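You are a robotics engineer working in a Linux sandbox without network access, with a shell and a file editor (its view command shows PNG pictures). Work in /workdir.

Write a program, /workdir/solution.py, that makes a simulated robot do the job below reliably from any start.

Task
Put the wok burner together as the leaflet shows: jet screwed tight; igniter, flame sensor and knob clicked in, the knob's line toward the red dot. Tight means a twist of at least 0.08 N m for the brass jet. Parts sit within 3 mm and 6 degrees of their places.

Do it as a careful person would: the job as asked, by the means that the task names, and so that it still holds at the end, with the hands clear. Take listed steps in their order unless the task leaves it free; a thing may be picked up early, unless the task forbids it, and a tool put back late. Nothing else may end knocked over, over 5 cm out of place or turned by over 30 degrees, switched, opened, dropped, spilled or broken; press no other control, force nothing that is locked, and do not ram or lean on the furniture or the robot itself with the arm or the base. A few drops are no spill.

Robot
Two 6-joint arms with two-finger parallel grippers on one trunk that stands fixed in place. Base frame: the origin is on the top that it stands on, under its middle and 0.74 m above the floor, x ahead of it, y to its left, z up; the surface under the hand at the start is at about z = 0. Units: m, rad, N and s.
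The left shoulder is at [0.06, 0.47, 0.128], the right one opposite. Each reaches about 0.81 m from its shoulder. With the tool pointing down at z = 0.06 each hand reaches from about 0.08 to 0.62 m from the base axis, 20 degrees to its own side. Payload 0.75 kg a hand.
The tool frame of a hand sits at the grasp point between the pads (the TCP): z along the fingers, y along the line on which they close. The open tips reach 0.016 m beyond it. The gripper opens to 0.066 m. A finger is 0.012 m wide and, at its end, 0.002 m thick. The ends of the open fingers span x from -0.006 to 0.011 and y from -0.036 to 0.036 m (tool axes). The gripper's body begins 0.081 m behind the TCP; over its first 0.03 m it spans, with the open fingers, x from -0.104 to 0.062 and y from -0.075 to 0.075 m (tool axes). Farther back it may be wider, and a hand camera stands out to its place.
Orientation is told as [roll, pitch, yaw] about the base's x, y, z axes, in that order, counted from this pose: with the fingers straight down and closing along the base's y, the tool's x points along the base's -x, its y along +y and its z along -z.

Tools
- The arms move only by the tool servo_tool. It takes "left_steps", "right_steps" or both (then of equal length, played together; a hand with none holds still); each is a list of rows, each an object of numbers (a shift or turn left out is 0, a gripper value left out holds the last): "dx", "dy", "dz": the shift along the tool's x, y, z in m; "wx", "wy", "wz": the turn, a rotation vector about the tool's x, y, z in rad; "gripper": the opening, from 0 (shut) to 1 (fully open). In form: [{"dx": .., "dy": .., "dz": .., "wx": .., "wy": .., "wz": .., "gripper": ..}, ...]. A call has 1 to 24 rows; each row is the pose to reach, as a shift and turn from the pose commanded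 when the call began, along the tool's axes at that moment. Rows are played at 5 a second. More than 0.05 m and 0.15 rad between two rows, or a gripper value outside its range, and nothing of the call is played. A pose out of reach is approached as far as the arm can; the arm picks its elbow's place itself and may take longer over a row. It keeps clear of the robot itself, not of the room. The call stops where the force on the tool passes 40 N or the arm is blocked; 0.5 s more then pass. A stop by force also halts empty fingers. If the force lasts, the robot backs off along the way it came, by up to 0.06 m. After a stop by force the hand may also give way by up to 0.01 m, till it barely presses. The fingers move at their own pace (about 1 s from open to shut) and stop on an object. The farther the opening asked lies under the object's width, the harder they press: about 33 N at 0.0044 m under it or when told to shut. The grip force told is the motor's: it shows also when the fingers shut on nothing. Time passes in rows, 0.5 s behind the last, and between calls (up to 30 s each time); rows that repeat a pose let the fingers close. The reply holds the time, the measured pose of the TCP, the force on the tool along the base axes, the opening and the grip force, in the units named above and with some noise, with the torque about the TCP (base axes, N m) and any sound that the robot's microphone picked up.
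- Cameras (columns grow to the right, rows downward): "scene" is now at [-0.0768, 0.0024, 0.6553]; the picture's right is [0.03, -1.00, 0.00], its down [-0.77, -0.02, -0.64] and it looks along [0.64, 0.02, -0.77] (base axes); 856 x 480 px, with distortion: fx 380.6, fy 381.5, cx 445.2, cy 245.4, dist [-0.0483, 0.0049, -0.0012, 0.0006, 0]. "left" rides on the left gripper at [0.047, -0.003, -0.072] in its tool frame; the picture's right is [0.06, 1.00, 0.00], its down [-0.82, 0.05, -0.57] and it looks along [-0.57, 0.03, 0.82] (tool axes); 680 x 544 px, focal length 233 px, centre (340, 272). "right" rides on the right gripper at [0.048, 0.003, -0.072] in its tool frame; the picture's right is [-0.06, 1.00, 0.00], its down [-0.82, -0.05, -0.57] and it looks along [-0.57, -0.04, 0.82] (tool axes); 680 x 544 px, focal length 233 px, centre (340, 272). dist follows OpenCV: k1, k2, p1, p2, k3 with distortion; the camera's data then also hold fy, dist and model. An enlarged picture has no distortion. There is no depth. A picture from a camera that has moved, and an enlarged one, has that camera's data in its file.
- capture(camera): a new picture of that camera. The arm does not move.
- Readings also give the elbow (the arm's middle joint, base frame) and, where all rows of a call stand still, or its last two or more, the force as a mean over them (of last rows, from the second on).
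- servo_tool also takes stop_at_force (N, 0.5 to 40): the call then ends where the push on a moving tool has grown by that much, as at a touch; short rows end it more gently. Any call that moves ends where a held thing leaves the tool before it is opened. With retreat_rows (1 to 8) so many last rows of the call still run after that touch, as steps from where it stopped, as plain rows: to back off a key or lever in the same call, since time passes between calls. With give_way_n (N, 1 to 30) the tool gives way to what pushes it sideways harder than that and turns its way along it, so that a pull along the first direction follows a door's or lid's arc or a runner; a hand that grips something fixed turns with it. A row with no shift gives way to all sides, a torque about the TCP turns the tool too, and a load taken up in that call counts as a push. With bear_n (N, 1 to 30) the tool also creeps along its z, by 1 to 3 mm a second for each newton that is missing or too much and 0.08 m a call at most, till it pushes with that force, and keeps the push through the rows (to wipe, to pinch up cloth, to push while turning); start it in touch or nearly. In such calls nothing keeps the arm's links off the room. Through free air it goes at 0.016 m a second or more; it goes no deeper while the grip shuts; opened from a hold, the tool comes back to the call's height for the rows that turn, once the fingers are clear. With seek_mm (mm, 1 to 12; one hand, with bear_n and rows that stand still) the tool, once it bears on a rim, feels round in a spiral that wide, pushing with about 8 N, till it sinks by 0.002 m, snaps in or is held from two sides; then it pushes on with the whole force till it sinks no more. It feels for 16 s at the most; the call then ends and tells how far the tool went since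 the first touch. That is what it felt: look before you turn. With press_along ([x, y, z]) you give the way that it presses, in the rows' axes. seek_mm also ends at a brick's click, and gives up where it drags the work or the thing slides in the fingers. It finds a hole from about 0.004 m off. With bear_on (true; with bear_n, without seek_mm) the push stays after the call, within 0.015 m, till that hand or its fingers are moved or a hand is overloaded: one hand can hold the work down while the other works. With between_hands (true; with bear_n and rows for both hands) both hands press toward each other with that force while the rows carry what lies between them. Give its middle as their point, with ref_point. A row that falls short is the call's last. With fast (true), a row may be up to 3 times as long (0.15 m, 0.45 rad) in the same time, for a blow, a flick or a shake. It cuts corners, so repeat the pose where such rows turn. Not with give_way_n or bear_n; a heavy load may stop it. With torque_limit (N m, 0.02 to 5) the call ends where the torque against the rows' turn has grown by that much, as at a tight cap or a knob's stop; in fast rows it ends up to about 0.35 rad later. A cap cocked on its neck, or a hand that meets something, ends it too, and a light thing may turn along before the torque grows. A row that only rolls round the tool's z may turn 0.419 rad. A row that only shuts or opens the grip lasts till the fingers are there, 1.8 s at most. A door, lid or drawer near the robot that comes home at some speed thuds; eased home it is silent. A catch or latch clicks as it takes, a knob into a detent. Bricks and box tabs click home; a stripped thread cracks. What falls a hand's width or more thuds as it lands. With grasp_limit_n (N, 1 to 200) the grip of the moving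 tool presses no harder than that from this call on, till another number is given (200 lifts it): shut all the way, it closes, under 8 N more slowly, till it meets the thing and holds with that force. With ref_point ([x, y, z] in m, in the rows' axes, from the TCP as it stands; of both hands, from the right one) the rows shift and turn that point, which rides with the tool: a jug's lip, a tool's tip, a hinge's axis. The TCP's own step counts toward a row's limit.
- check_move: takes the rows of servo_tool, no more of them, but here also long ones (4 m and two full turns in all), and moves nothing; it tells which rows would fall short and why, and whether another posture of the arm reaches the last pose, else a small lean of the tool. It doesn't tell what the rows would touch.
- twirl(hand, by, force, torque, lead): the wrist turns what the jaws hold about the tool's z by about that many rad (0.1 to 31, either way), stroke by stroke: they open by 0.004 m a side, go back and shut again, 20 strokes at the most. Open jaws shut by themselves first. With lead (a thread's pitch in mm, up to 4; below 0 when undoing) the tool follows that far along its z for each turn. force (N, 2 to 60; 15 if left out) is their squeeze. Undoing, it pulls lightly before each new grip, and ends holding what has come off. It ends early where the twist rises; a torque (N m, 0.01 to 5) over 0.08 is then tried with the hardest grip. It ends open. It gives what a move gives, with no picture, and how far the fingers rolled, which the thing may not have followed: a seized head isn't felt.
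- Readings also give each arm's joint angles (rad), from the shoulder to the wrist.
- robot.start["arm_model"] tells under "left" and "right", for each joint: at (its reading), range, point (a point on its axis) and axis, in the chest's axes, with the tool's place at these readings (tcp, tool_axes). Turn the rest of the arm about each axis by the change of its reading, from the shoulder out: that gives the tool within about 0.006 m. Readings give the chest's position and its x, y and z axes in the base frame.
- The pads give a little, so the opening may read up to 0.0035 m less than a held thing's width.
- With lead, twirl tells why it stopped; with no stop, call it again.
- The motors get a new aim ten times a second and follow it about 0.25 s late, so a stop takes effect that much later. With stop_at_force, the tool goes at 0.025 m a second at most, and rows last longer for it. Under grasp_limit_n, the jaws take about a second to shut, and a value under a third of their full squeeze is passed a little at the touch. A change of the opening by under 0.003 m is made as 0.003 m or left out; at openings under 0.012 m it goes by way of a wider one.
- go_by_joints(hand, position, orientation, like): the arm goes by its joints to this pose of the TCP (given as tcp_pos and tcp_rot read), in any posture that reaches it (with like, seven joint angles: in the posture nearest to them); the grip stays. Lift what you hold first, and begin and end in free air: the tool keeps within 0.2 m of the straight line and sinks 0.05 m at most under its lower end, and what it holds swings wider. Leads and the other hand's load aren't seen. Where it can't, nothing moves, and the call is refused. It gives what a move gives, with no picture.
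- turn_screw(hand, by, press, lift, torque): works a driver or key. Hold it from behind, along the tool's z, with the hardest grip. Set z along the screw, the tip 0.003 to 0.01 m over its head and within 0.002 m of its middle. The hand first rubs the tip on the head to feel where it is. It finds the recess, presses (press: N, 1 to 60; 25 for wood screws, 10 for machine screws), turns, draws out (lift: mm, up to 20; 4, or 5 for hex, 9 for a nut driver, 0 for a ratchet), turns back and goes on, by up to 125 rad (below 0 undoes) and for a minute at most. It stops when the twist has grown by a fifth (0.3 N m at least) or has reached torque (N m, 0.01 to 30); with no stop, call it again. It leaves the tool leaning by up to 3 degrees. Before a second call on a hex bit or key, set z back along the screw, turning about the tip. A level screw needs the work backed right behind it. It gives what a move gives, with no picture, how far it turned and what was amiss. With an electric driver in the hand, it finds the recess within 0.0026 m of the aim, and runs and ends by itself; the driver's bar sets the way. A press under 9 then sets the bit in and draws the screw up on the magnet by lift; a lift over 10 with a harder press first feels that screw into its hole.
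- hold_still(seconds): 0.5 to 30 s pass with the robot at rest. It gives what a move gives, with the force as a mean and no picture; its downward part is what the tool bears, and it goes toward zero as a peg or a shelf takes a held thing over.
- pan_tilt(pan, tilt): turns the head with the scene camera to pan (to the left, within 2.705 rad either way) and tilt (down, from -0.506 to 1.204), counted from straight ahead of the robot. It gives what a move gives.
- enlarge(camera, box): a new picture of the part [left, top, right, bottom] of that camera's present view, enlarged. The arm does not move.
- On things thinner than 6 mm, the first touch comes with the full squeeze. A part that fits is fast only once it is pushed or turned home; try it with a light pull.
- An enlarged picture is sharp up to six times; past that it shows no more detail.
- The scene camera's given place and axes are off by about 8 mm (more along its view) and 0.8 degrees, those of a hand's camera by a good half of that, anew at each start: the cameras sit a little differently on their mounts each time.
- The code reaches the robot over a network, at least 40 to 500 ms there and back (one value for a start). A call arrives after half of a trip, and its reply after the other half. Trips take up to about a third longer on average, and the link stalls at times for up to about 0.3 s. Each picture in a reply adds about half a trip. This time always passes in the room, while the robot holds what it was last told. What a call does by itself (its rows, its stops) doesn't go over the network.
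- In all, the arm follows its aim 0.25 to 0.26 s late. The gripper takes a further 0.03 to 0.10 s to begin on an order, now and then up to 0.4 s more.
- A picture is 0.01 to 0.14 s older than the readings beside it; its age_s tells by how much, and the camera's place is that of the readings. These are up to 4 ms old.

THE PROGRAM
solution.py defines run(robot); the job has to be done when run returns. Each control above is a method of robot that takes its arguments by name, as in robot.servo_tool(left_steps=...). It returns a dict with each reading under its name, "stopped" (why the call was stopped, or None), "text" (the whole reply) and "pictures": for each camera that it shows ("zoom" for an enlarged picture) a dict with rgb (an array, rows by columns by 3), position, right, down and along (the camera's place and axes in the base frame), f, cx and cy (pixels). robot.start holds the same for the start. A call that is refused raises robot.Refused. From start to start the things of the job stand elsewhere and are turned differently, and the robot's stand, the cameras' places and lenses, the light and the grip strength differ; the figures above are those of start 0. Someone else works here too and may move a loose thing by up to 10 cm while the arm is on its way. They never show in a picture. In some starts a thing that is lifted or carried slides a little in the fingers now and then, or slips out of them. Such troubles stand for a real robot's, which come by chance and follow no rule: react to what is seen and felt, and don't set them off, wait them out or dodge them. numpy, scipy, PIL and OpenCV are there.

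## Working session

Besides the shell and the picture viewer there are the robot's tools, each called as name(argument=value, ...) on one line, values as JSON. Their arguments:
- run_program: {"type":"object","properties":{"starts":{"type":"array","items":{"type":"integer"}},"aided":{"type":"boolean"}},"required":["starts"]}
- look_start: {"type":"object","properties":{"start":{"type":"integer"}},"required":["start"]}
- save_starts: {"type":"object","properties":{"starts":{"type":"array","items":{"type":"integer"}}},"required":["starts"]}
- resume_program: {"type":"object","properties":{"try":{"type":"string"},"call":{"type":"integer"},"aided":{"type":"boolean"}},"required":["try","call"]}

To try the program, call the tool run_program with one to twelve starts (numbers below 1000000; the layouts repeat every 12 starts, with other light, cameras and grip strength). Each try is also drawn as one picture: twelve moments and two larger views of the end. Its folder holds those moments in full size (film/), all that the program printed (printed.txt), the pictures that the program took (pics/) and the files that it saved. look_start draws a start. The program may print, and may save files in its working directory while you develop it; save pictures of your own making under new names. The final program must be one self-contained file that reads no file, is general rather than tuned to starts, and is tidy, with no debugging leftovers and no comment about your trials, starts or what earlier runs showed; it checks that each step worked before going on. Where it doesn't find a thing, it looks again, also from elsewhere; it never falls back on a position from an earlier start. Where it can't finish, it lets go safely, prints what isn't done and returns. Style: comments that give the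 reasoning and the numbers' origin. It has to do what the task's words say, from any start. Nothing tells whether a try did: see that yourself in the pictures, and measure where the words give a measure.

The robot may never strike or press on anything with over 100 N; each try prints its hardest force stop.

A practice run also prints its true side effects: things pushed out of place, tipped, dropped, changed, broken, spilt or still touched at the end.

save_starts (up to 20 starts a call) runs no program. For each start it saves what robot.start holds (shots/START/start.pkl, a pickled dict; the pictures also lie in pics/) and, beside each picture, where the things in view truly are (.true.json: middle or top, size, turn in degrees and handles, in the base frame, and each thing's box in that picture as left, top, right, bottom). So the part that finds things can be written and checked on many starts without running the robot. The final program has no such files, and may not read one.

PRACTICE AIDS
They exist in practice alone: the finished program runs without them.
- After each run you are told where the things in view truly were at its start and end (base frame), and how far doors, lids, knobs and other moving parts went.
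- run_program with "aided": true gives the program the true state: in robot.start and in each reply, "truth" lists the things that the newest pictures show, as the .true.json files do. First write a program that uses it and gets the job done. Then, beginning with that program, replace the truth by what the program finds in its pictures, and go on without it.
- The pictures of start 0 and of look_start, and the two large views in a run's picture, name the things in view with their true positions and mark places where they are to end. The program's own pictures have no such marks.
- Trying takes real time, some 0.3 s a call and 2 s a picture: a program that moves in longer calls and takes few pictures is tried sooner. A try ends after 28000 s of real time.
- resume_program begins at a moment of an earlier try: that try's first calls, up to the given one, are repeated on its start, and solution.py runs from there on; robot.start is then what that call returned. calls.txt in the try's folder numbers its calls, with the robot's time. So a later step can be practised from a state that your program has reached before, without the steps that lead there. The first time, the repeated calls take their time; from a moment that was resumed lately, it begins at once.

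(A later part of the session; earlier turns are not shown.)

View /tmp/m0.png

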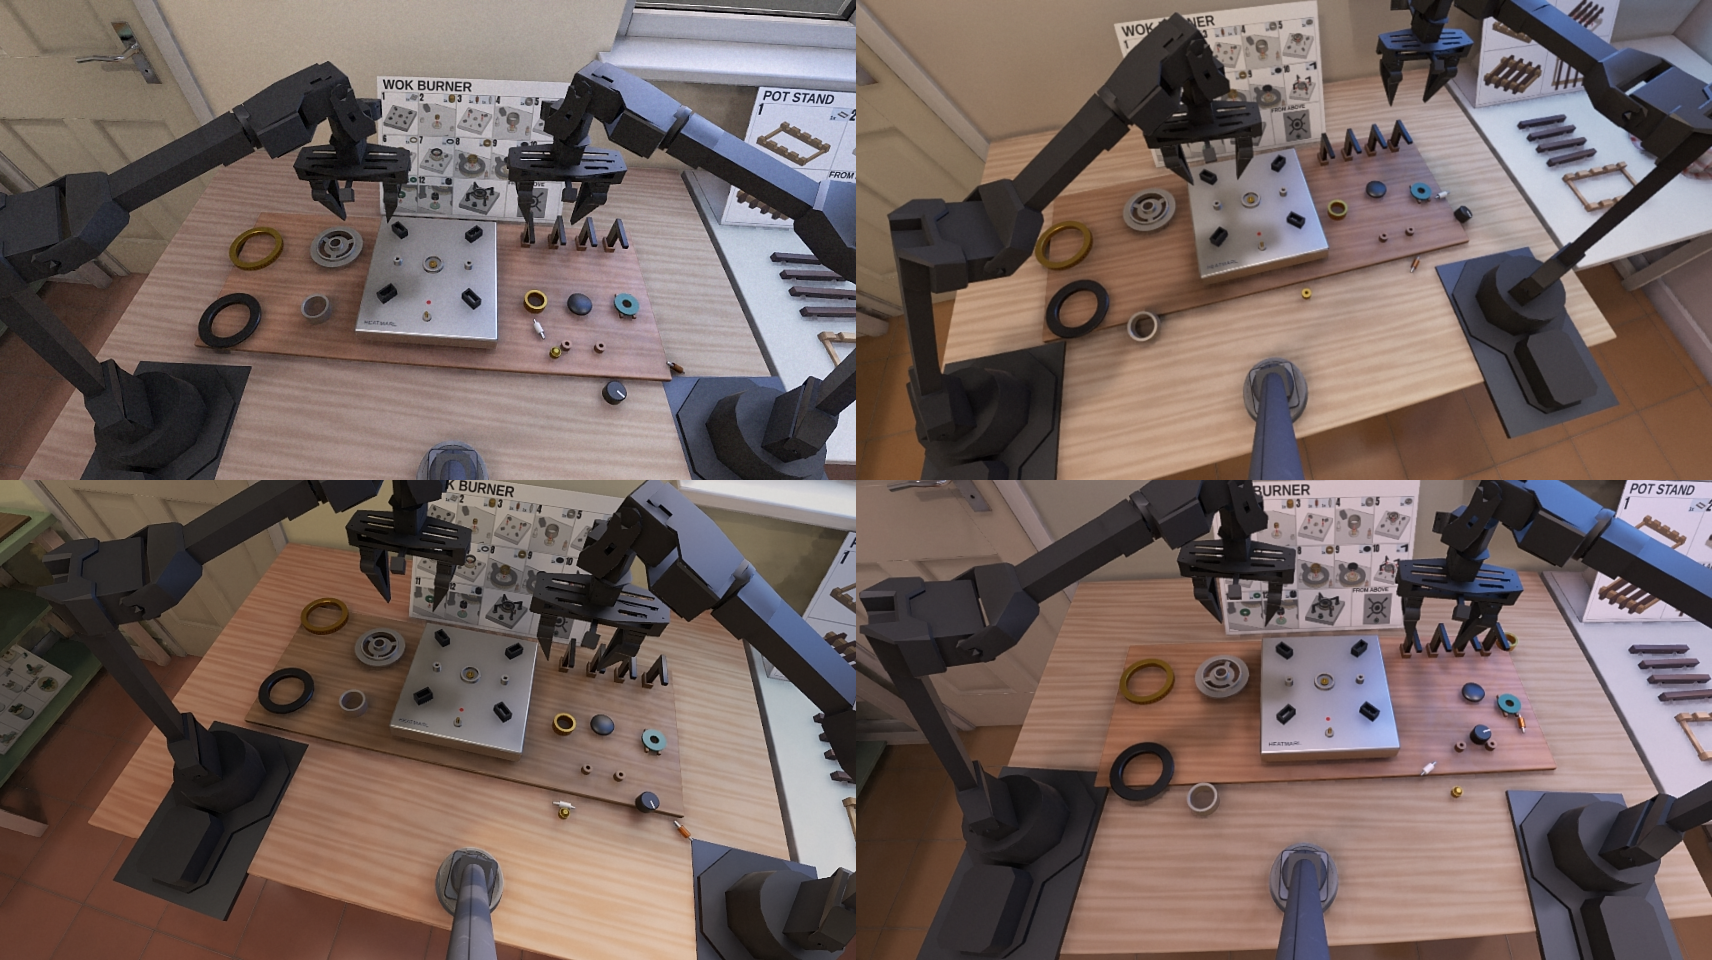

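View /tmp/m1.png

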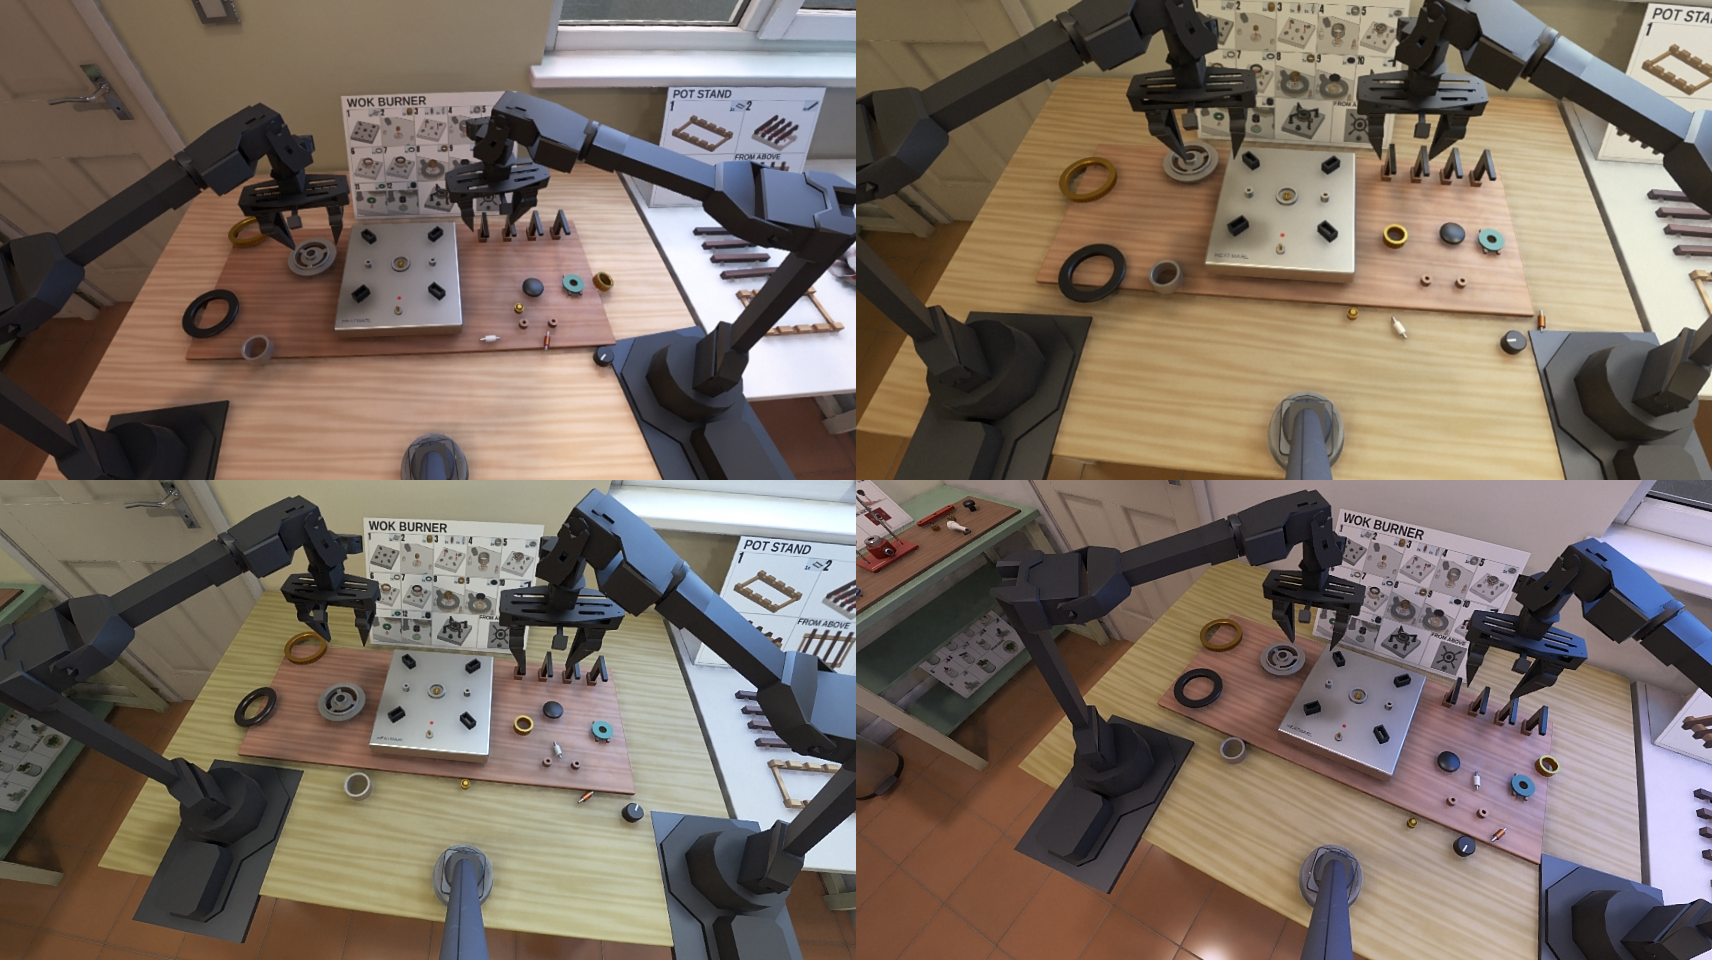

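View /tmp/m2.png

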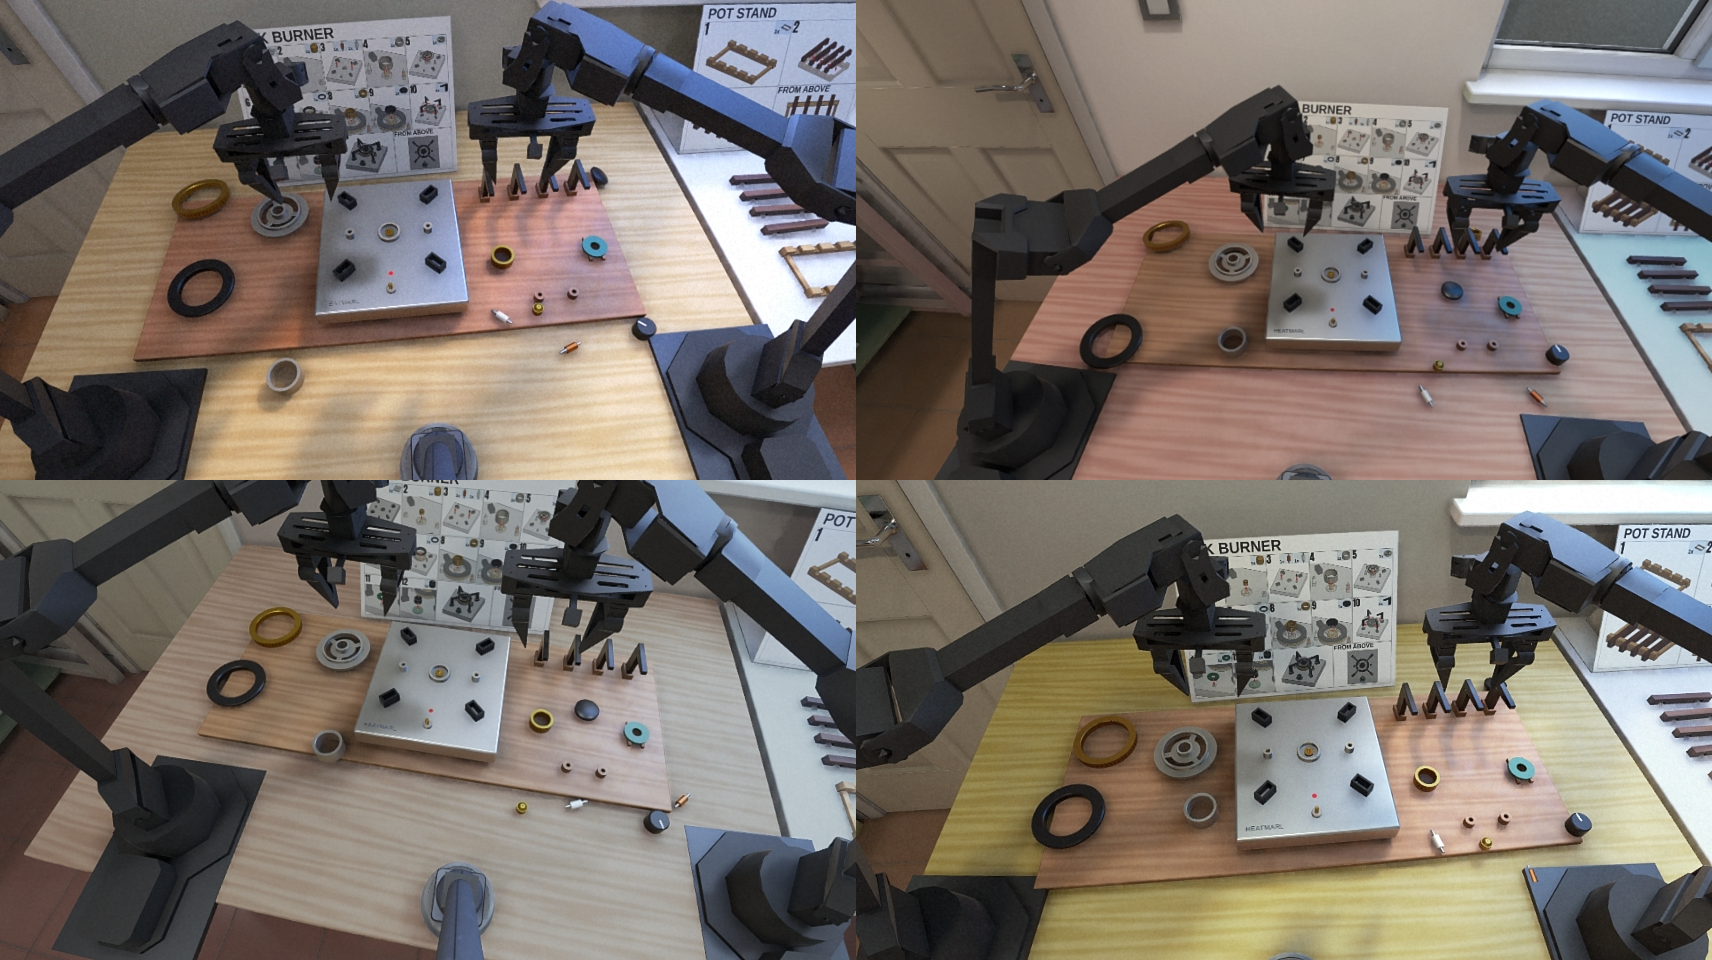

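```bash
cd /workdir && cat > solution.py <<'EOF'
import numpy as np, pickle
from PIL import Image
def run(robot):
    print(dir(robot))
    r=robot.go_by_joints(hand='left',position=[0.25,0.55,0.35],orientation=[0,0,0]); print(r['text'])
    r=robot.go_by_joints(hand='right',position=[0.25,-0.55,0.35],orientation=[0,0,0]); print(r['text'])
    r=robot.capture(camera='scene'); print(r['text']); print(r.keys())
    print(r.get('truth'))
    boxes=[[370,70,570,225],[375,85,475,160],[465,85,565,160],[375,150,475,225],[465,150,565,225],
       [350,210,505,355],[380,240,490,330],[510,200,640,260],[510,280,650,365],[590,350,690,415],[195,220,370,355],[295,215,375,280]]
    for b in boxes:
        r=robot.enlarge(camera='scene',box=b)
        p=r['pictures']['zoom']
        print(r['text'],{a:(b if a!='rgb' else b.shape) for a,b in p.items()})
EOF
```

```text
(no output)
```

run_program(starts=[0], aided=true)

```text
start 0: the program ran to its end; ended at 6 s after 15 calls; force stops 0; side effects: none; picture: runs/002_start0/film.png
truly, at the start (base frame, m): grey mixing tube middle [0.274, 0.262, 0.025], turned -40.0 degrees; grey burner head middle [0.428, 0.256, 0.024], turned -93.0 degrees; large brass flame ring middle [0.423, 0.433, 0.018], turned 141.0 degrees; black cover ring middle [0.249, 0.425, 0.018], turned 109.0 degrees; small brass crown middle [0.303, -0.154, 0.021], turned -93.0 degrees; black centre disc middle [0.299, -0.239, 0.019], turned -93.0 degrees; black pan support arm middle [0.433, -0.15, 0.051], turned -3.0 degrees; black pan support arm middle [0.431, -0.21, 0.051], turned -3.0 degrees; black pan support arm middle [0.428, -0.27, 0.051], turned -3.0 degrees; black pan support arm middle [0.425, -0.33, 0.051], turned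 -3.0 degrees; green bezel middle [0.3, -0.329, 0.022], turned -93.0 degrees; brass jet middle [0.201, -0.178, 0.02], turned -89.0 degrees; white igniter middle [0.247, -0.155, 0.018], turned -96.0 degrees; copper flame sensor middle [0.18, -0.39, 0.01], turned -96.0 degrees; black control knob middle [0.135, -0.27, 0.011], turned 133.0 degrees; steel burner base middle [0.347, 0.044, 0.044], turned -93.0 degrees
truly, at the end (base frame, m): grey mixing tube middle [0.274, 0.262, 0.025], turned -40.0 degrees; grey burner head middle [0.428, 0.256, 0.024], turned -93.0 degrees; large brass flame ring middle [0.423, 0.433, 0.018], turned 141.0 degrees; black cover ring middle [0.249, 0.425, 0.018], turned 109.0 degrees; small brass crown middle [0.303, -0.154, 0.021], turned -93.0 degrees; black centre disc middle [0.299, -0.239, 0.019], turned -93.0 degrees; black pan support arm middle [0.433, -0.15, 0.051], turned -3.0 degrees; black pan support arm middle [0.431, -0.21, 0.051], turned -3.0 degrees; black pan support arm middle [0.428, -0.27, 0.051], turned -3.0 degrees; black pan support arm middle [0.425, -0.33, 0.051], turned -3.0 degrees; green bezel middle [0.3, -0.329, 0.022], turned -93.0 degrees; brass jet middle [0.201, -0.178, 0.02], turned -89.0 degrees; white igniter middle [0.247, -0.155, 0.018], turned -96.0 degrees; copper flame sensor middle [0.18, -0.39, 0.01], turned -96.0 degrees; black control knob middle [0.135, -0.27, 0.011], turned 133.0 degrees; dark slat middle [0.294, -0.759, 0.009], turned -91.0 degrees
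': 608.9, 'age_s': 0.09, 'rgb': (479, 856, 3)}
6.36 times; it has an f, cx and cy of its own {'position': array([-0.0768,  0.0024,  0.6553]), 'right': array([ 0.0292, -0.9996,  0.    ]), 'down': array([-0.7712, -0.0225, -0.6362]), 'along': array([ 0.6359,  0.0185, -0.7716]), 'f': 2419.8, 'cx': -18.5, 'cy': 608.6, 'age_s': 0.083, 'rgb': (479, 856, 3)}
3.29 times; it has an f, cx and cy of its own {'position': array([-0.0768,  0.0024,  0.6553]), 'right': array([ 0.0292, -0.9996,  0.    ]), 'down': array([-0.7712, -0.0225, -0.6362]), 'along': array([ 0.6359,  0.0185, -0.7716]), 'f': 1251.5, 'cx': 486.8, 'cy': 116.3, 'age_s': 0.099, 'rgb': (479, 856, 3)}
5.31 times; it has an f, cx and cy of its own {'position': array([-0.0768,  0.0024,  0.6553]), 'right': array([ 0.0292, -0.9996,  0.    ]), 'down': array([-0.7712, -0.0225, -0.6362]), 'along': array([ 0.6359,  0.0185, -0.7716]), 'f': 2021.8, 'cx': 482.5, 'cy': 28.4, 'age_s': 0.106, 'rgb': (479, 856, 3)}
6.47 times; it has an f, cx and cy of its own {'position': array([-0.0768,  0.0024,  0.6553]), 'right': array([ 0.0292, -0.9996,  0.    ]), 'down': array([-0.7712, -0.0225, -0.6362]), 'along': array([ 0.6359,  0.0185, -0.7716]), 'f': 2462.0, 'cx': -419.9, 'cy': 339.3, 'age_s': 0.089, 'rgb': (479, 856, 3)}
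5.50 times; it has an f, cx and cy of its own {'position': array([-0.0768,  0.0024,  0.6553]), 'right': array([ 0.0292, -0.9996,  0.    ]), 'down': array([-0.7712, -0.0225, -0.6362]), 'along': array([ 0.6359,  0.0185, -0.7716]), 'f': 2091.5, 'cx': -323.5, 'cy': -190.1, 'age_s': 0.106, 'rgb': (479, 856, 3)}
6.94 times; it has an f, cx and cy of its own {'position': array([-0.0768,  0.0024,  0.6553]), 'right': array([ 0.0292, -0.9996,  0.    ]), 'down': array([-0.7712, -0.0225, -0.6362]), 'along': array([ 0.6359,  0.0185, -0.7716]), 'f': 2639.8, 'cx': -953.8, 'cy': -732.3, 'age_s': 0.089, 'rgb': (479, 856, 3)}
3.47 times; it has an f, cx and cy of its own {'position': array([-0.0768,  0.0024,  0.6553]), 'right': array([ 0.0292, -0.9996,  0.    ]), 'down': array([-0.7712, -0.0225, -0.6362]), 'along': array([ 0.6359,  0.0185, -0.7716]), 'f': 1319.1, 'cx': 1004.0, 'cy': 88.9, 'age_s': 0.105, 'rgb': (479, 856, 3)}
7.33 times; it has an f, cx and cy of its own {'position': array([-0.0768,  0.0024,  0.6553]), 'right': array([ 0.0292, -0.9996,  0.    ]), 'down': array([-0.7712, -0.0225, -0.6362]), 'along': array([ 0.6359,  0.0185, -0.7716]), 'f': 2790.5, 'cx': 1241.3, 'cy': 223.4, 'age_s': 0.088, 'rgb': (479, 856, 3)}
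```

```bash
cd /workdir; ls -R runs/002_start0 | head -70; head -c 5000 runs/002_start0/printed.txt; cat runs/002_start0/calls.txt
```

```text
runs/002_start0:
calls.txt
film
film.png
pics
printed.txt
solution.py

runs/002_start0/film:
00_0s.png
01_0s.png
02_0s.png
03_5s.png
04_5s.png
05_5s.png
06_5s.png
07_5s.png
08_5s.png
09_6s.png
10_6s.png
11_6s.png

runs/002_start0/pics:
000_left.json
000_left.png
000_right.json
000_right.png
000_scene.json
000_scene.png
003_scene.json
003_scene.png
004_zoom.json
004_zoom.png
005_zoom.json
005_zoom.png
006_zoom.json
006_zoom.png
007_zoom.json
007_zoom.png
008_zoom.json
008_zoom.png
009_zoom.json
009_zoom.png
010_zoom.json
010_zoom.png
011_zoom.json
011_zoom.png
012_zoom.json
012_zoom.png
013_zoom.json
013_zoom.png
014_zoom.json
014_zoom.png
015_zoom.json
015_zoom.png
['Refused', '__class__', '__copy__', '__deepcopy__', '__delattr__', '__dict__', '__dir__', '__doc__', '__eq__', '__firstlineno__', '__format__', '__ge__', '__getattr__', '__getattribute__', '__getstate__', '__gt__', '__hash__', '__init__', '__init_subclass__', '__le__', '__lt__', '__module__', '__ne__', '__new__', '__reduce__', '__reduce_ex__', '__repr__', '__setattr__', '__sizeof__', '__static_attributes__', '__str__', '__subclasshook__', '__weakref__', '_answer', '_n', 'start']
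t: 2.2
left_tcp_pos: [0.2551, 0.552, 0.3465]
left_tcp_rot: [-0.005, 0.012, 0.0]
left_ft_force: [7.4, 1.7, 6.8]
left_torque: [0.16, -0.25, 0.06]
left_width: 0.066
left_gripper_force: 0.0
left_joint angles: [-0.396, -0.398, 0.0, 1.562, 0.0, 1.991, -0.398]
left_elbow: [0.0029, 0.446, 0.4283]
right_tcp_pos: [0.3249, -0.1415, 0.2437]
right_tcp_rot: [-0.011, 0.006, 0.0]
right_ft_force: [1.0, 1.8, 1.7]
right_torque: [-0.16, 0.19, -0.01]
right_width: 0.066
right_gripper_force: 0.1
right_joint angles: [0.894, 0.232, 0.0, 1.215, -0.002, 1.707, 0.892]
right_elbow: [0.14, -0.3711, 0.4061]
chest position: [-0.0001, 0.0001, 0.1279]
chest axes: [[1.0, 0.0001, 0.0], [-0.0001, 1.0, 0.0], [0.0, 0.0, 1.0]]
head pan, tilt: [0.03, 0.881]
t: 4.5
left_tcp_pos: [0.2546, 0.5524, 0.3465]
left_tcp_rot: [-0.005, 0.014, 0.002]
left_ft_force: [6.9, 2.0, 6.3]
left_torque: [0.15, -0.26, 0.02]
left_width: 0.066
left_gripper_force: 0.1
left_joint angles: [-0.4, -0.398, 0.0, 1.562, 0.0, 1.993, -0.4]
left_elbow: [0.0039, 0.446, 0.4279]
right_tcp_pos: [0.2554, -0.5511, 0.3461]
right_tcp_rot: [0.005, 0.012, 0.005]
right_ft_force: [7.1, -2.9, 6.7]
right_torque: [-0.05, -0.19, 0.01]
right_width: 0.066
right_gripper_force: 0.1
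right_joint angles: [-0.393, -0.398, 0.0, 1.564, -0.002, 1.99, -0.398]
right_elbow: [0.003, -0.447, 0.4281]
chest position: [-0.0001, 0.0001, 0.1279]
chest axes: [[1.0, 0.0, 0.0], [0.0, 1.0, 0.0], [0.0, 0.0, 1.0]]
head pan, tilt: [0.03, 0.881]
taken
dict_keys(['stopped', 'text', 'taken', 'truth', 'pictures'])
[{'name': 'grey mixing tube', 'centre': [0.274, 0.262, 0.025], 'size': [0.052, 0.052, 0.026], 'yaw': -40.0, 'tilt': 0, 'foot_top_z': [0.012, 0.038]}, {'name': 'grey burner head', 'centre': [0.428, 0.256, 0.024], 'size': [0.112, 0.112, 0.024], 'yaw': -93.0, 'tilt': 0, 'foot_top_z': [0.012, 0.035]}, {'name': 'large brass flame ring', 'centre': [0.423, 0.433, 0.018], 'size': [0.112, 0.112, 0.013], 'yaw': 141.0, 'tilt': 0, 'foot_top_z': [0.012, 0.025]}, {'name': 'black cover ring', 'centre': [0.249, 0.425, 0.018], 'size': [0.116, 0.116, 0.012], 'yaw': 109.0, 'tilt': 0, 'foot_top_z': [0.012, 0.024]}, {'name': 'small brass crown', 'centre': [0.303, -0.154, 0.021], 'size': [0.042, 0.042, 0.018], 'yaw': -93.0, 'tilt': 0, 'foot_top_z': [0.012, 0.03]}, {'name': 'black centre disc', 'centre': [0.299, -0.239, 0.019], 'size': [0.046, 0.046, 0.014], 'yaw': -93.0, 'tilt': 0, 'foot_top_z': [0.012, 0.025]}, {'name': 'black pan support arm', 'centre': [0.433, -0.15, 0.051], 'size': [0.074, 0.01, 0.078], 'yaw': -3.0, 'tilt': 0, 'foot_top_z': [0.012, 0.09]}, {'name': 'black pan support arm', 'centre': [0.431, -0.21, 0.051], 'size': [0.074, 0.01, 0.078], 'yaw': -3.0, 'tilt': 0, 'foot_top_z': [0.012, 0.09]}, {'name': 'black pan support arm', 'centre': [0.428, -0.27, 0.051], 'size': [0.074, 0.01, 0.078], 'yaw': -3.0, 'tilt': 0, 'foot_top_z': [0.012, 0.09]}, {'name': 'black pan support arm', 'centre': [0.425, -0.33, 0.051], 'size': [0.074, 0.01, 0.078], 'yaw': -3.0, 'tilt': 0, 'foot_top_z':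 [0.012, 0.09]}, {'name': 'green bezel', 'centre': [0.3, -0.329, 0.022], 'size': [0.046, 0.046, 0.005], 'yaw': -93.0, 'tilt': 0, 'foot_top_z': [0.02, 0.025]}, {'name': 'brass jet', 'centre': [0.201, -0.178, 0.02], 'size': [0.018, 0.018, 0.017], 'yaw': -89.0, 'tilt': 0, 'foot_top_z': [0.012, 0.029]}, {'name': 'white igniter', 'centre': [0.247, -0.155, 0.018], 'size': [0.012, 0.012, 0.041], 'yaw': -96.0, 'tilt': 90, 'foot_top_z': [0.012, 0.024]}, {'name': 'copper flame sensor', 'centre': [0.18, -0.39, 0.01], 'size': [0.012, 0.012, 0.041], 'yaw': -96.0, 'tilt': 114, 'foot_top_z': [-0.005, 0.024]}, {'name': 'black control knob', 'centre': [0.135, -0.27, 0.011], 'size': [0.034, 0.034, 0.022], 'yaw': 133.0, 'tilt': 0, 'foot_top_z': [0.0, 0.022]}, {'name': 'dark slat', 'centre': [0.294, -0.759, 0.009], 'size': [0.14, 0.014, 0.018], 'yaw': -91.0, 'tilt': 0, 'foot_top_z': [0.0, 0.018]}]
3.05 times; it has an f, cx and cy of its own {'position': array([-0.0768,  0.0024,  0.6553]), 'right': array([ 0.0291, -0.9996,  0.    ]), 'down': array([-0.7712, -0.0225, -0.6362]), 'along': array([ 0.6359,  0.0185, -0.7716]), 'f': 1162.1, 'cx': 350.9, 'cy': 541.3, 'age_s': 0.087, 'rgb': (479, 856, 3)}
6.30 times; it has an f, cx and cy of its own {'position': array([-0.0768,  0.0024,  0.6553]), 'right': array([ 0.0291, -0.9996,  0.    ]), 'down': array([-0.7712, -0.0225, -0.6362]), 'along': array([ 0.6359,  0.0185, -0.7716]), 'f': 2396.6, 'cx': 556.5, 'cy': 1016.6, 'age_s': 0.093, 'rgb': (479, 856, 3)}
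6.21 2.2 s go_by_joints
2 4.5 s go_by_joints
3 4.5 s capture
4 4.7 s enlarge
5 4.8 s enlarge
6 5.0 s enlarge
7 5.2 s enlarge
8 5.3 s enlarge
9 5.5 s enlarge
10 5.6 s enlarge
11 5.8 s enlarge
12 5.9 s enlarge
13 6.1 s enlarge
14 6.2 s enlarge
15 6.4 s enlarge
```

```bash
mkdir -p /workdir/tools && cd /workdir && cat > tools/mont.py <<'EOF'
#!/usr/bin/env python3
# usage: mont.py out cols scale files...
import sys
from PIL import Image, ImageDraw
out=sys.argv[1]; cols=int(sys.argv[2]); sc=float(sys.argv[3]); fs=sys.argv[4:]
ims=[Image.open(f).convert('RGB') for f in fs]
ims=[i.resize((int(i.width*sc),int(i.height*sc)),Image.LANCZOS) for i in ims]
w=max(i.width for i in ims);h=max(i.height for i in ims)
rows=(len(ims)+cols-1)//cols
W=Image.new('RGB',(w*cols,h*rows))
for k,i in enumerate(ims):
    ImageDraw.Draw(i).text((3,3),'/'.join(fs[k].split('/')[-3::2]),fill=(255,255,0))
    W.paste(i,((k%cols)*w,(k//cols)*h))
W.save(out)
EOF
chmod +x tools/mont.py; P=runs/002_start0/pics; tools/mont.py /tmp/a.png 2 1 $P/00[5-8]_zoom.png; tools/mont.py /tmp/b.png 2 1 $P/01[0125]_zoom.png
```

```text
(no output)
```

View /tmp/a.png

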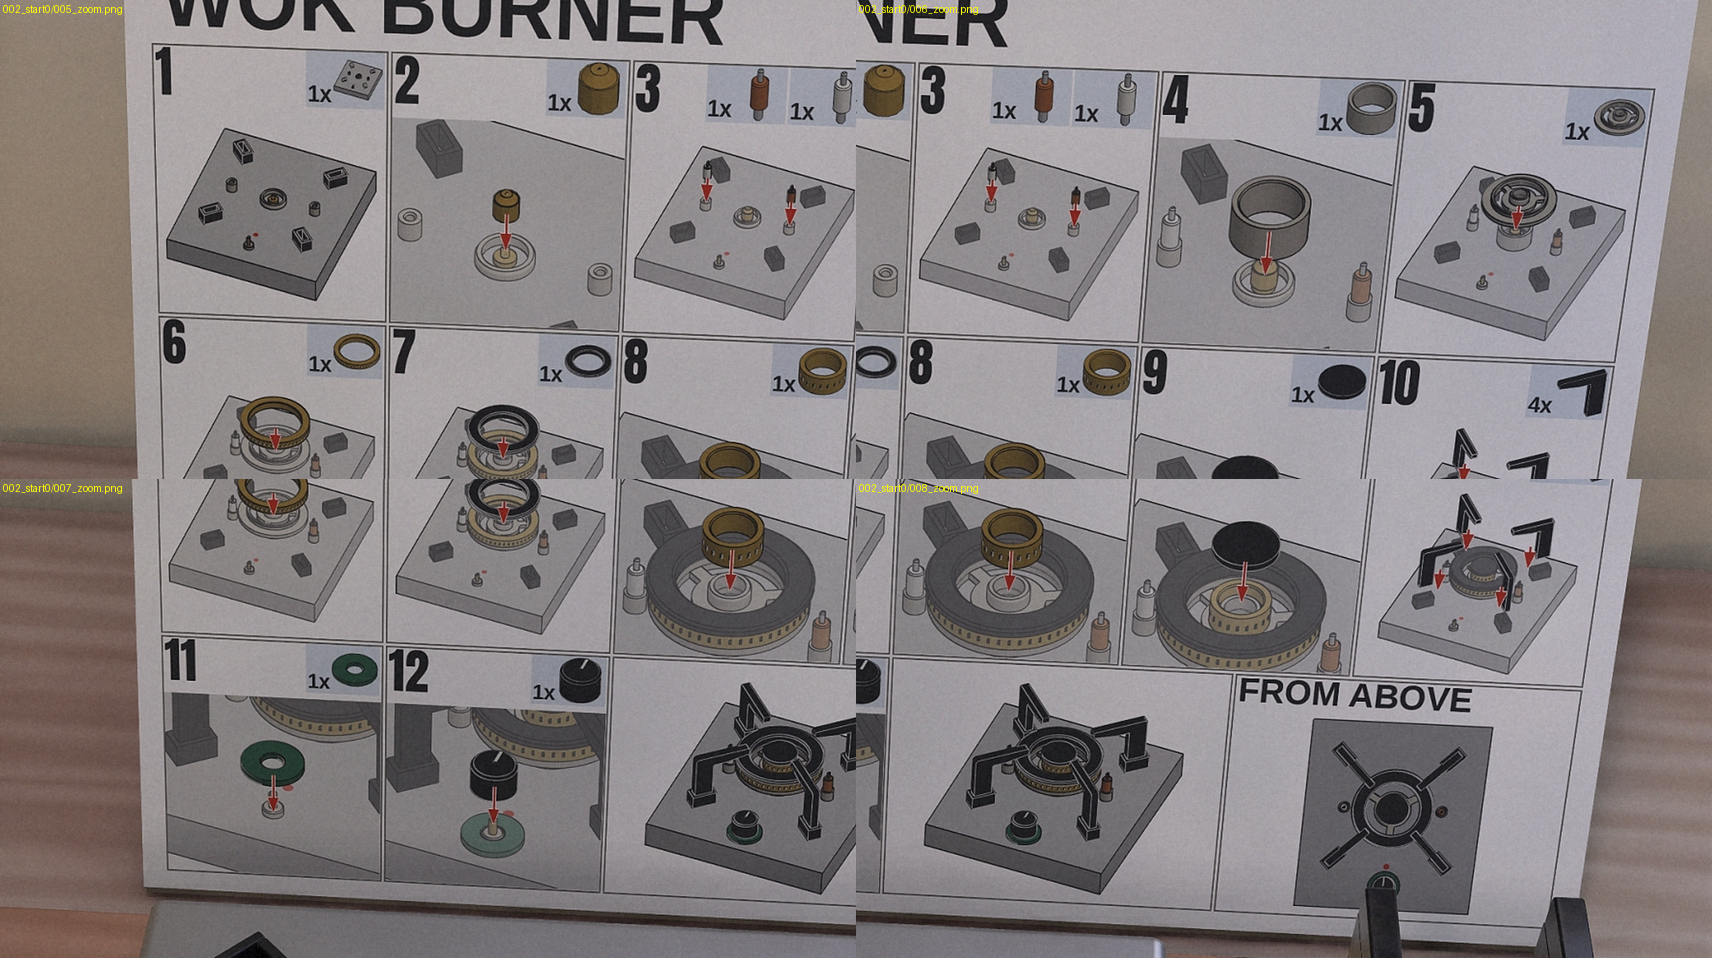

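View /tmp/b.png

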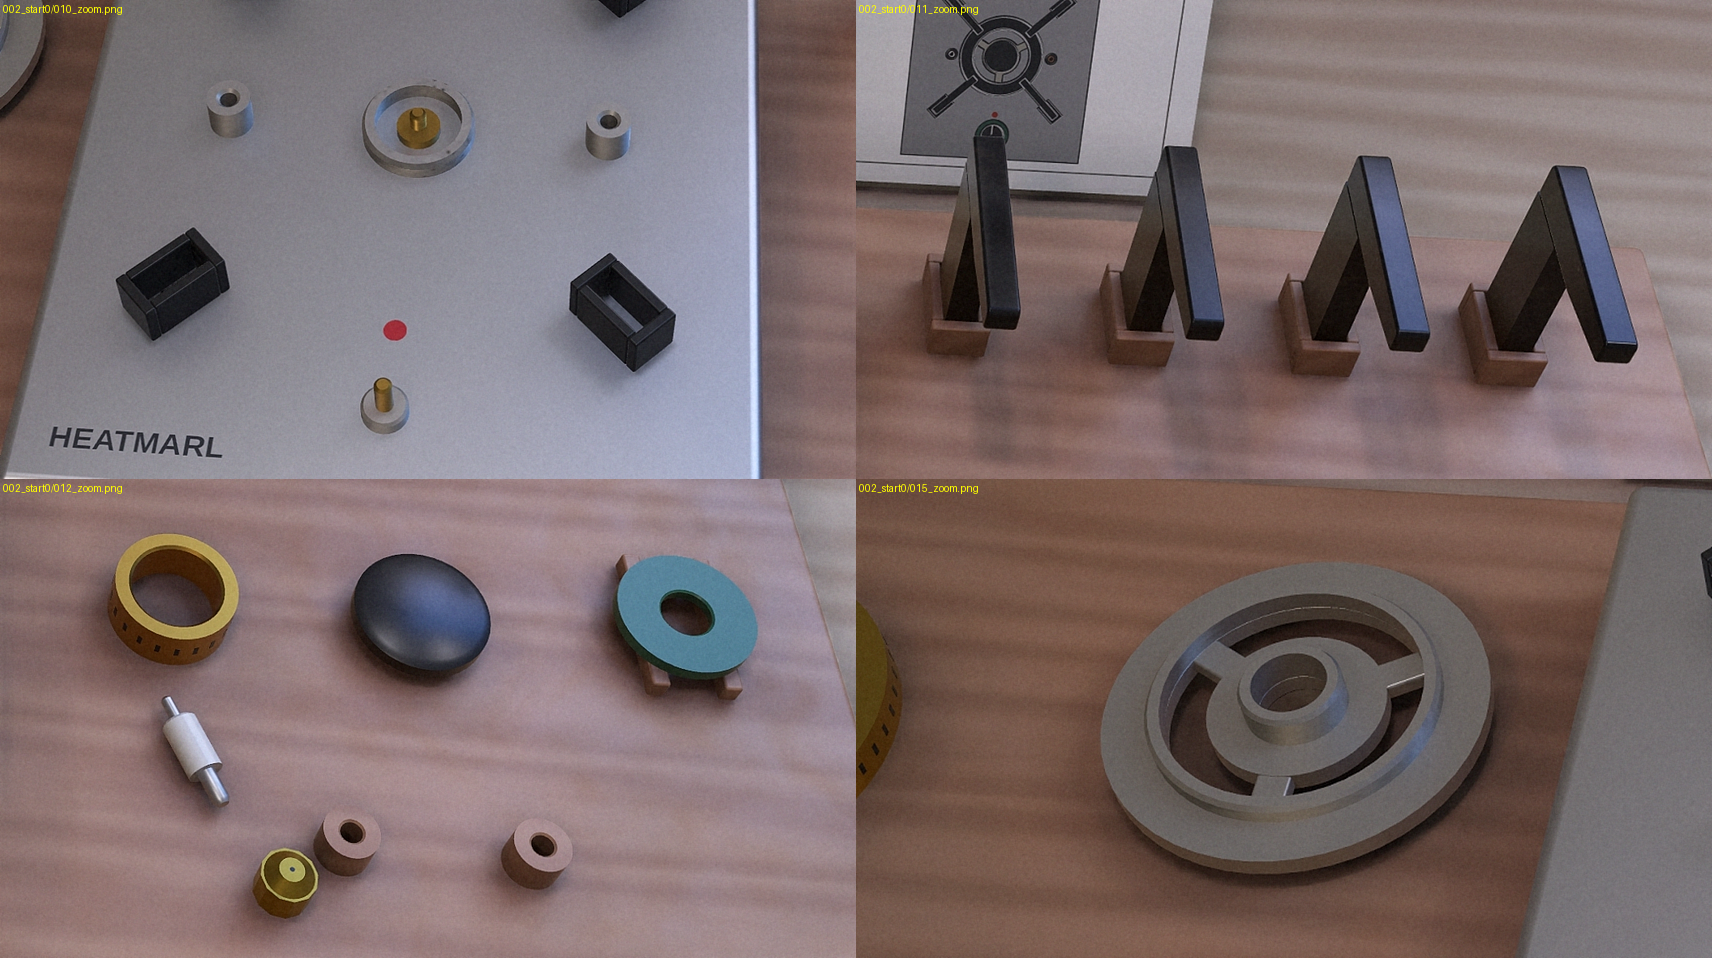

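View /workdir/runs/002_start0/film.png

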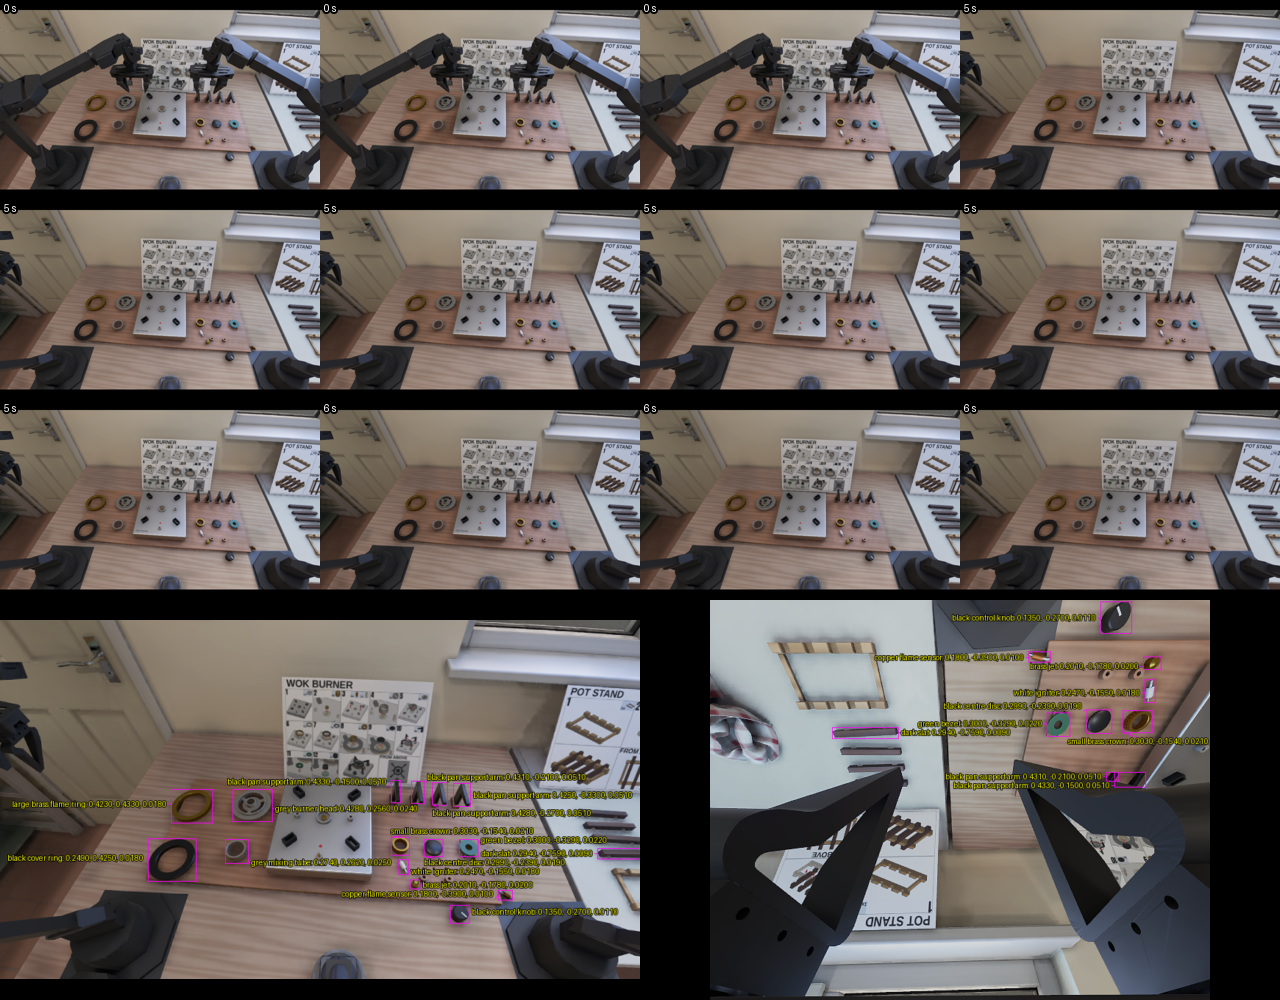

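save_starts(starts=[12,13,23,25,35,999983])

```text
shots/12: start.pkl, pics/000_scene.true.json, pics/000_right.true.json, pics/000_left.true.json
shots/13: start.pkl, pics/000_scene.true.json, pics/000_right.true.json, pics/000_left.true.json
shots/23: start.pkl, pics/000_scene.true.json, pics/000_right.true.json, pics/000_left.true.json
shots/25: start.pkl, pics/000_scene.true.json, pics/000_right.true.json, pics/000_left.true.json
shots/35: start.pkl, pics/000_scene.true.json, pics/000_right.true.json, pics/000_left.true.json
shots/999983: start.pkl, pics/000_scene.true.json, pics/000_right.true.json, pics/000_left.true.json
```

```bash
cd /workdir; python3 -c "
import json
for s in [0,12,1,13,25,11,23,35,999983]:
    print('--- start',s,s%12)
    T=json.load(open(f'shots/{s}/pics/000_scene.true.json'))['things']
    print('; '.join('%s %s %d %d'%(t['name'].split()[-1],t['centre'],t['yaw'],t['tilt']) for t in T if t['name'].split()[-1] in ('jet','igniter','sensor','knob','base','tube')))
"
cat > solution.py <<'EOF'
import numpy as np, pickle, time
def run(robot):
    t=time.time()
    r=robot.servo_tool(right_steps=[dict(dz=0.02),dict(dz=0.04)]); print(r['text'],r.keys(),r['pictures'].keys(),time.time()-t); t=time.time()
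    r=robot.servo_tool(right_steps=[dict(dz=-0.002*i) for i in range(24)]); print(r['t'],r['right_tcp_pos'],r['pictures'].keys(),time.time()-t); t=time.time()
    r=robot.hold_still(seconds=10); print(r['t'],r['right_tcp_pos'],r['pictures'].keys(),time.time()-t); t=time.time()
    r=robot.check_move(right_steps=[dict(dx=-0.1),dict(dx=-0.5)]); print(r,time.time()-t); t=time.time()
    for c in ['right','left','scene']:
        r=robot.capture(camera=c); print(c,time.time()-t); t=time.time()
        r=robot.enlarge(camera=c,box=[200,150,400,310]); print(c,r['text'],r['pictures']['zoom']['rgb'].shape,time.time()-t); t=time.time()
    r=robot.pan_tilt(pan=0,tilt=1.0);print(r['text'],r['pictures'].keys(),time.time()-t); t=time.time()
    a=np.random.rand(1000,1000); t=time.time(); a@a; print('matmul',time.time()-t)
    import os; print(os.cpu_count(),os.getcwd())
EOF
```

```text
--- start 0 0
tube [0.274, 0.262, 0.025] -40 0; jet [0.201, -0.178, 0.02] -89 0; igniter [0.247, -0.155, 0.018] -96 90; sensor [0.18, -0.39, 0.01] -96 114; knob [0.135, -0.27, 0.011] 133 0; base [0.347, 0.044, 0.044] -93 0
--- start 12 0
tube [0.274, 0.262, 0.021] -40 0; jet [0.201, -0.178, 0.016] -89 0; igniter [0.247, -0.155, 0.014] -96 90; sensor [0.18, -0.39, 0.006] -96 114; knob [0.135, -0.27, 0.007] 133 0; base [0.347, 0.044, 0.04] -93 0
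--- start 1 1
tube [0.161, 0.212, 0.014] 65 17; jet [0.164, -0.091, 0.002] -74 180; igniter [0.327, -0.443, 0.012] 12 90; sensor [0.18, -0.323, 0.0] 136 90; knob [0.268, -0.467, 0.012] 96 29; base [0.359, -0.021, 0.038] -88 0
--- start 13 1
tube [0.161, 0.212, 0.015] 65 17; jet [0.164, -0.091, 0.004] -74 180; igniter [0.327, -0.443, 0.013] 12 90; sensor [0.18, -0.323, 0.001] 136 90; knob [0.268, -0.467, 0.013] 96 29; base [0.359, -0.021, 0.039] -88 0
--- start 25 1
tube [0.161, 0.212, 0.018] 65 17; jet [0.164, -0.091, 0.006] -74 180; igniter [0.327, -0.443, 0.016] 12 90; sensor [0.18, -0.323, 0.004] 136 90; knob [0.268, -0.467, 0.016] 96 29; base [0.359, -0.021, 0.042] -88 0
--- start 11 11
tube [0.268, 0.142, 0.016] -45 0; jet [0.205, -0.309, 0.011] 73 0; igniter [0.212, -0.233, 0.009] -43 90; sensor [0.154, -0.372, -0.003] -178 90; knob [0.231, -0.47, 0.014] -76 0; base [0.346, -0.035, 0.035] -86 0
--- start 23 11
tube [0.268, 0.142, 0.019] -45 0; jet [0.205, -0.309, 0.014] 73 0; igniter [0.212, -0.233, 0.012] -43 90; sensor [0.154, -0.372, 0.0] -178 90; knob [0.231, -0.47, 0.017] -76 0; base [0.346, -0.035, 0.038] -86 0
--- start 35 11
tube [0.268, 0.142, 0.018] -45 0; jet [0.205, -0.309, 0.013] 73 0; igniter [0.212, -0.233, 0.011] -43 90; sensor [0.154, -0.372, -0.001] -178 90; knob [0.232, -0.47, 0.016] -76 0; base [0.346, -0.035, 0.037] -86 0
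--- start 999983 11
tube [0.268, 0.142, 0.02] -45 0; jet [0.205, -0.309, 0.015] 73 0; igniter [0.212, -0.233, 0.013] -43 90; sensor [0.154, -0.372, 0.001] -178 90; knob [0.232, -0.47, 0.018] -76 0; base [0.346, -0.035, 0.039] -86 0
```

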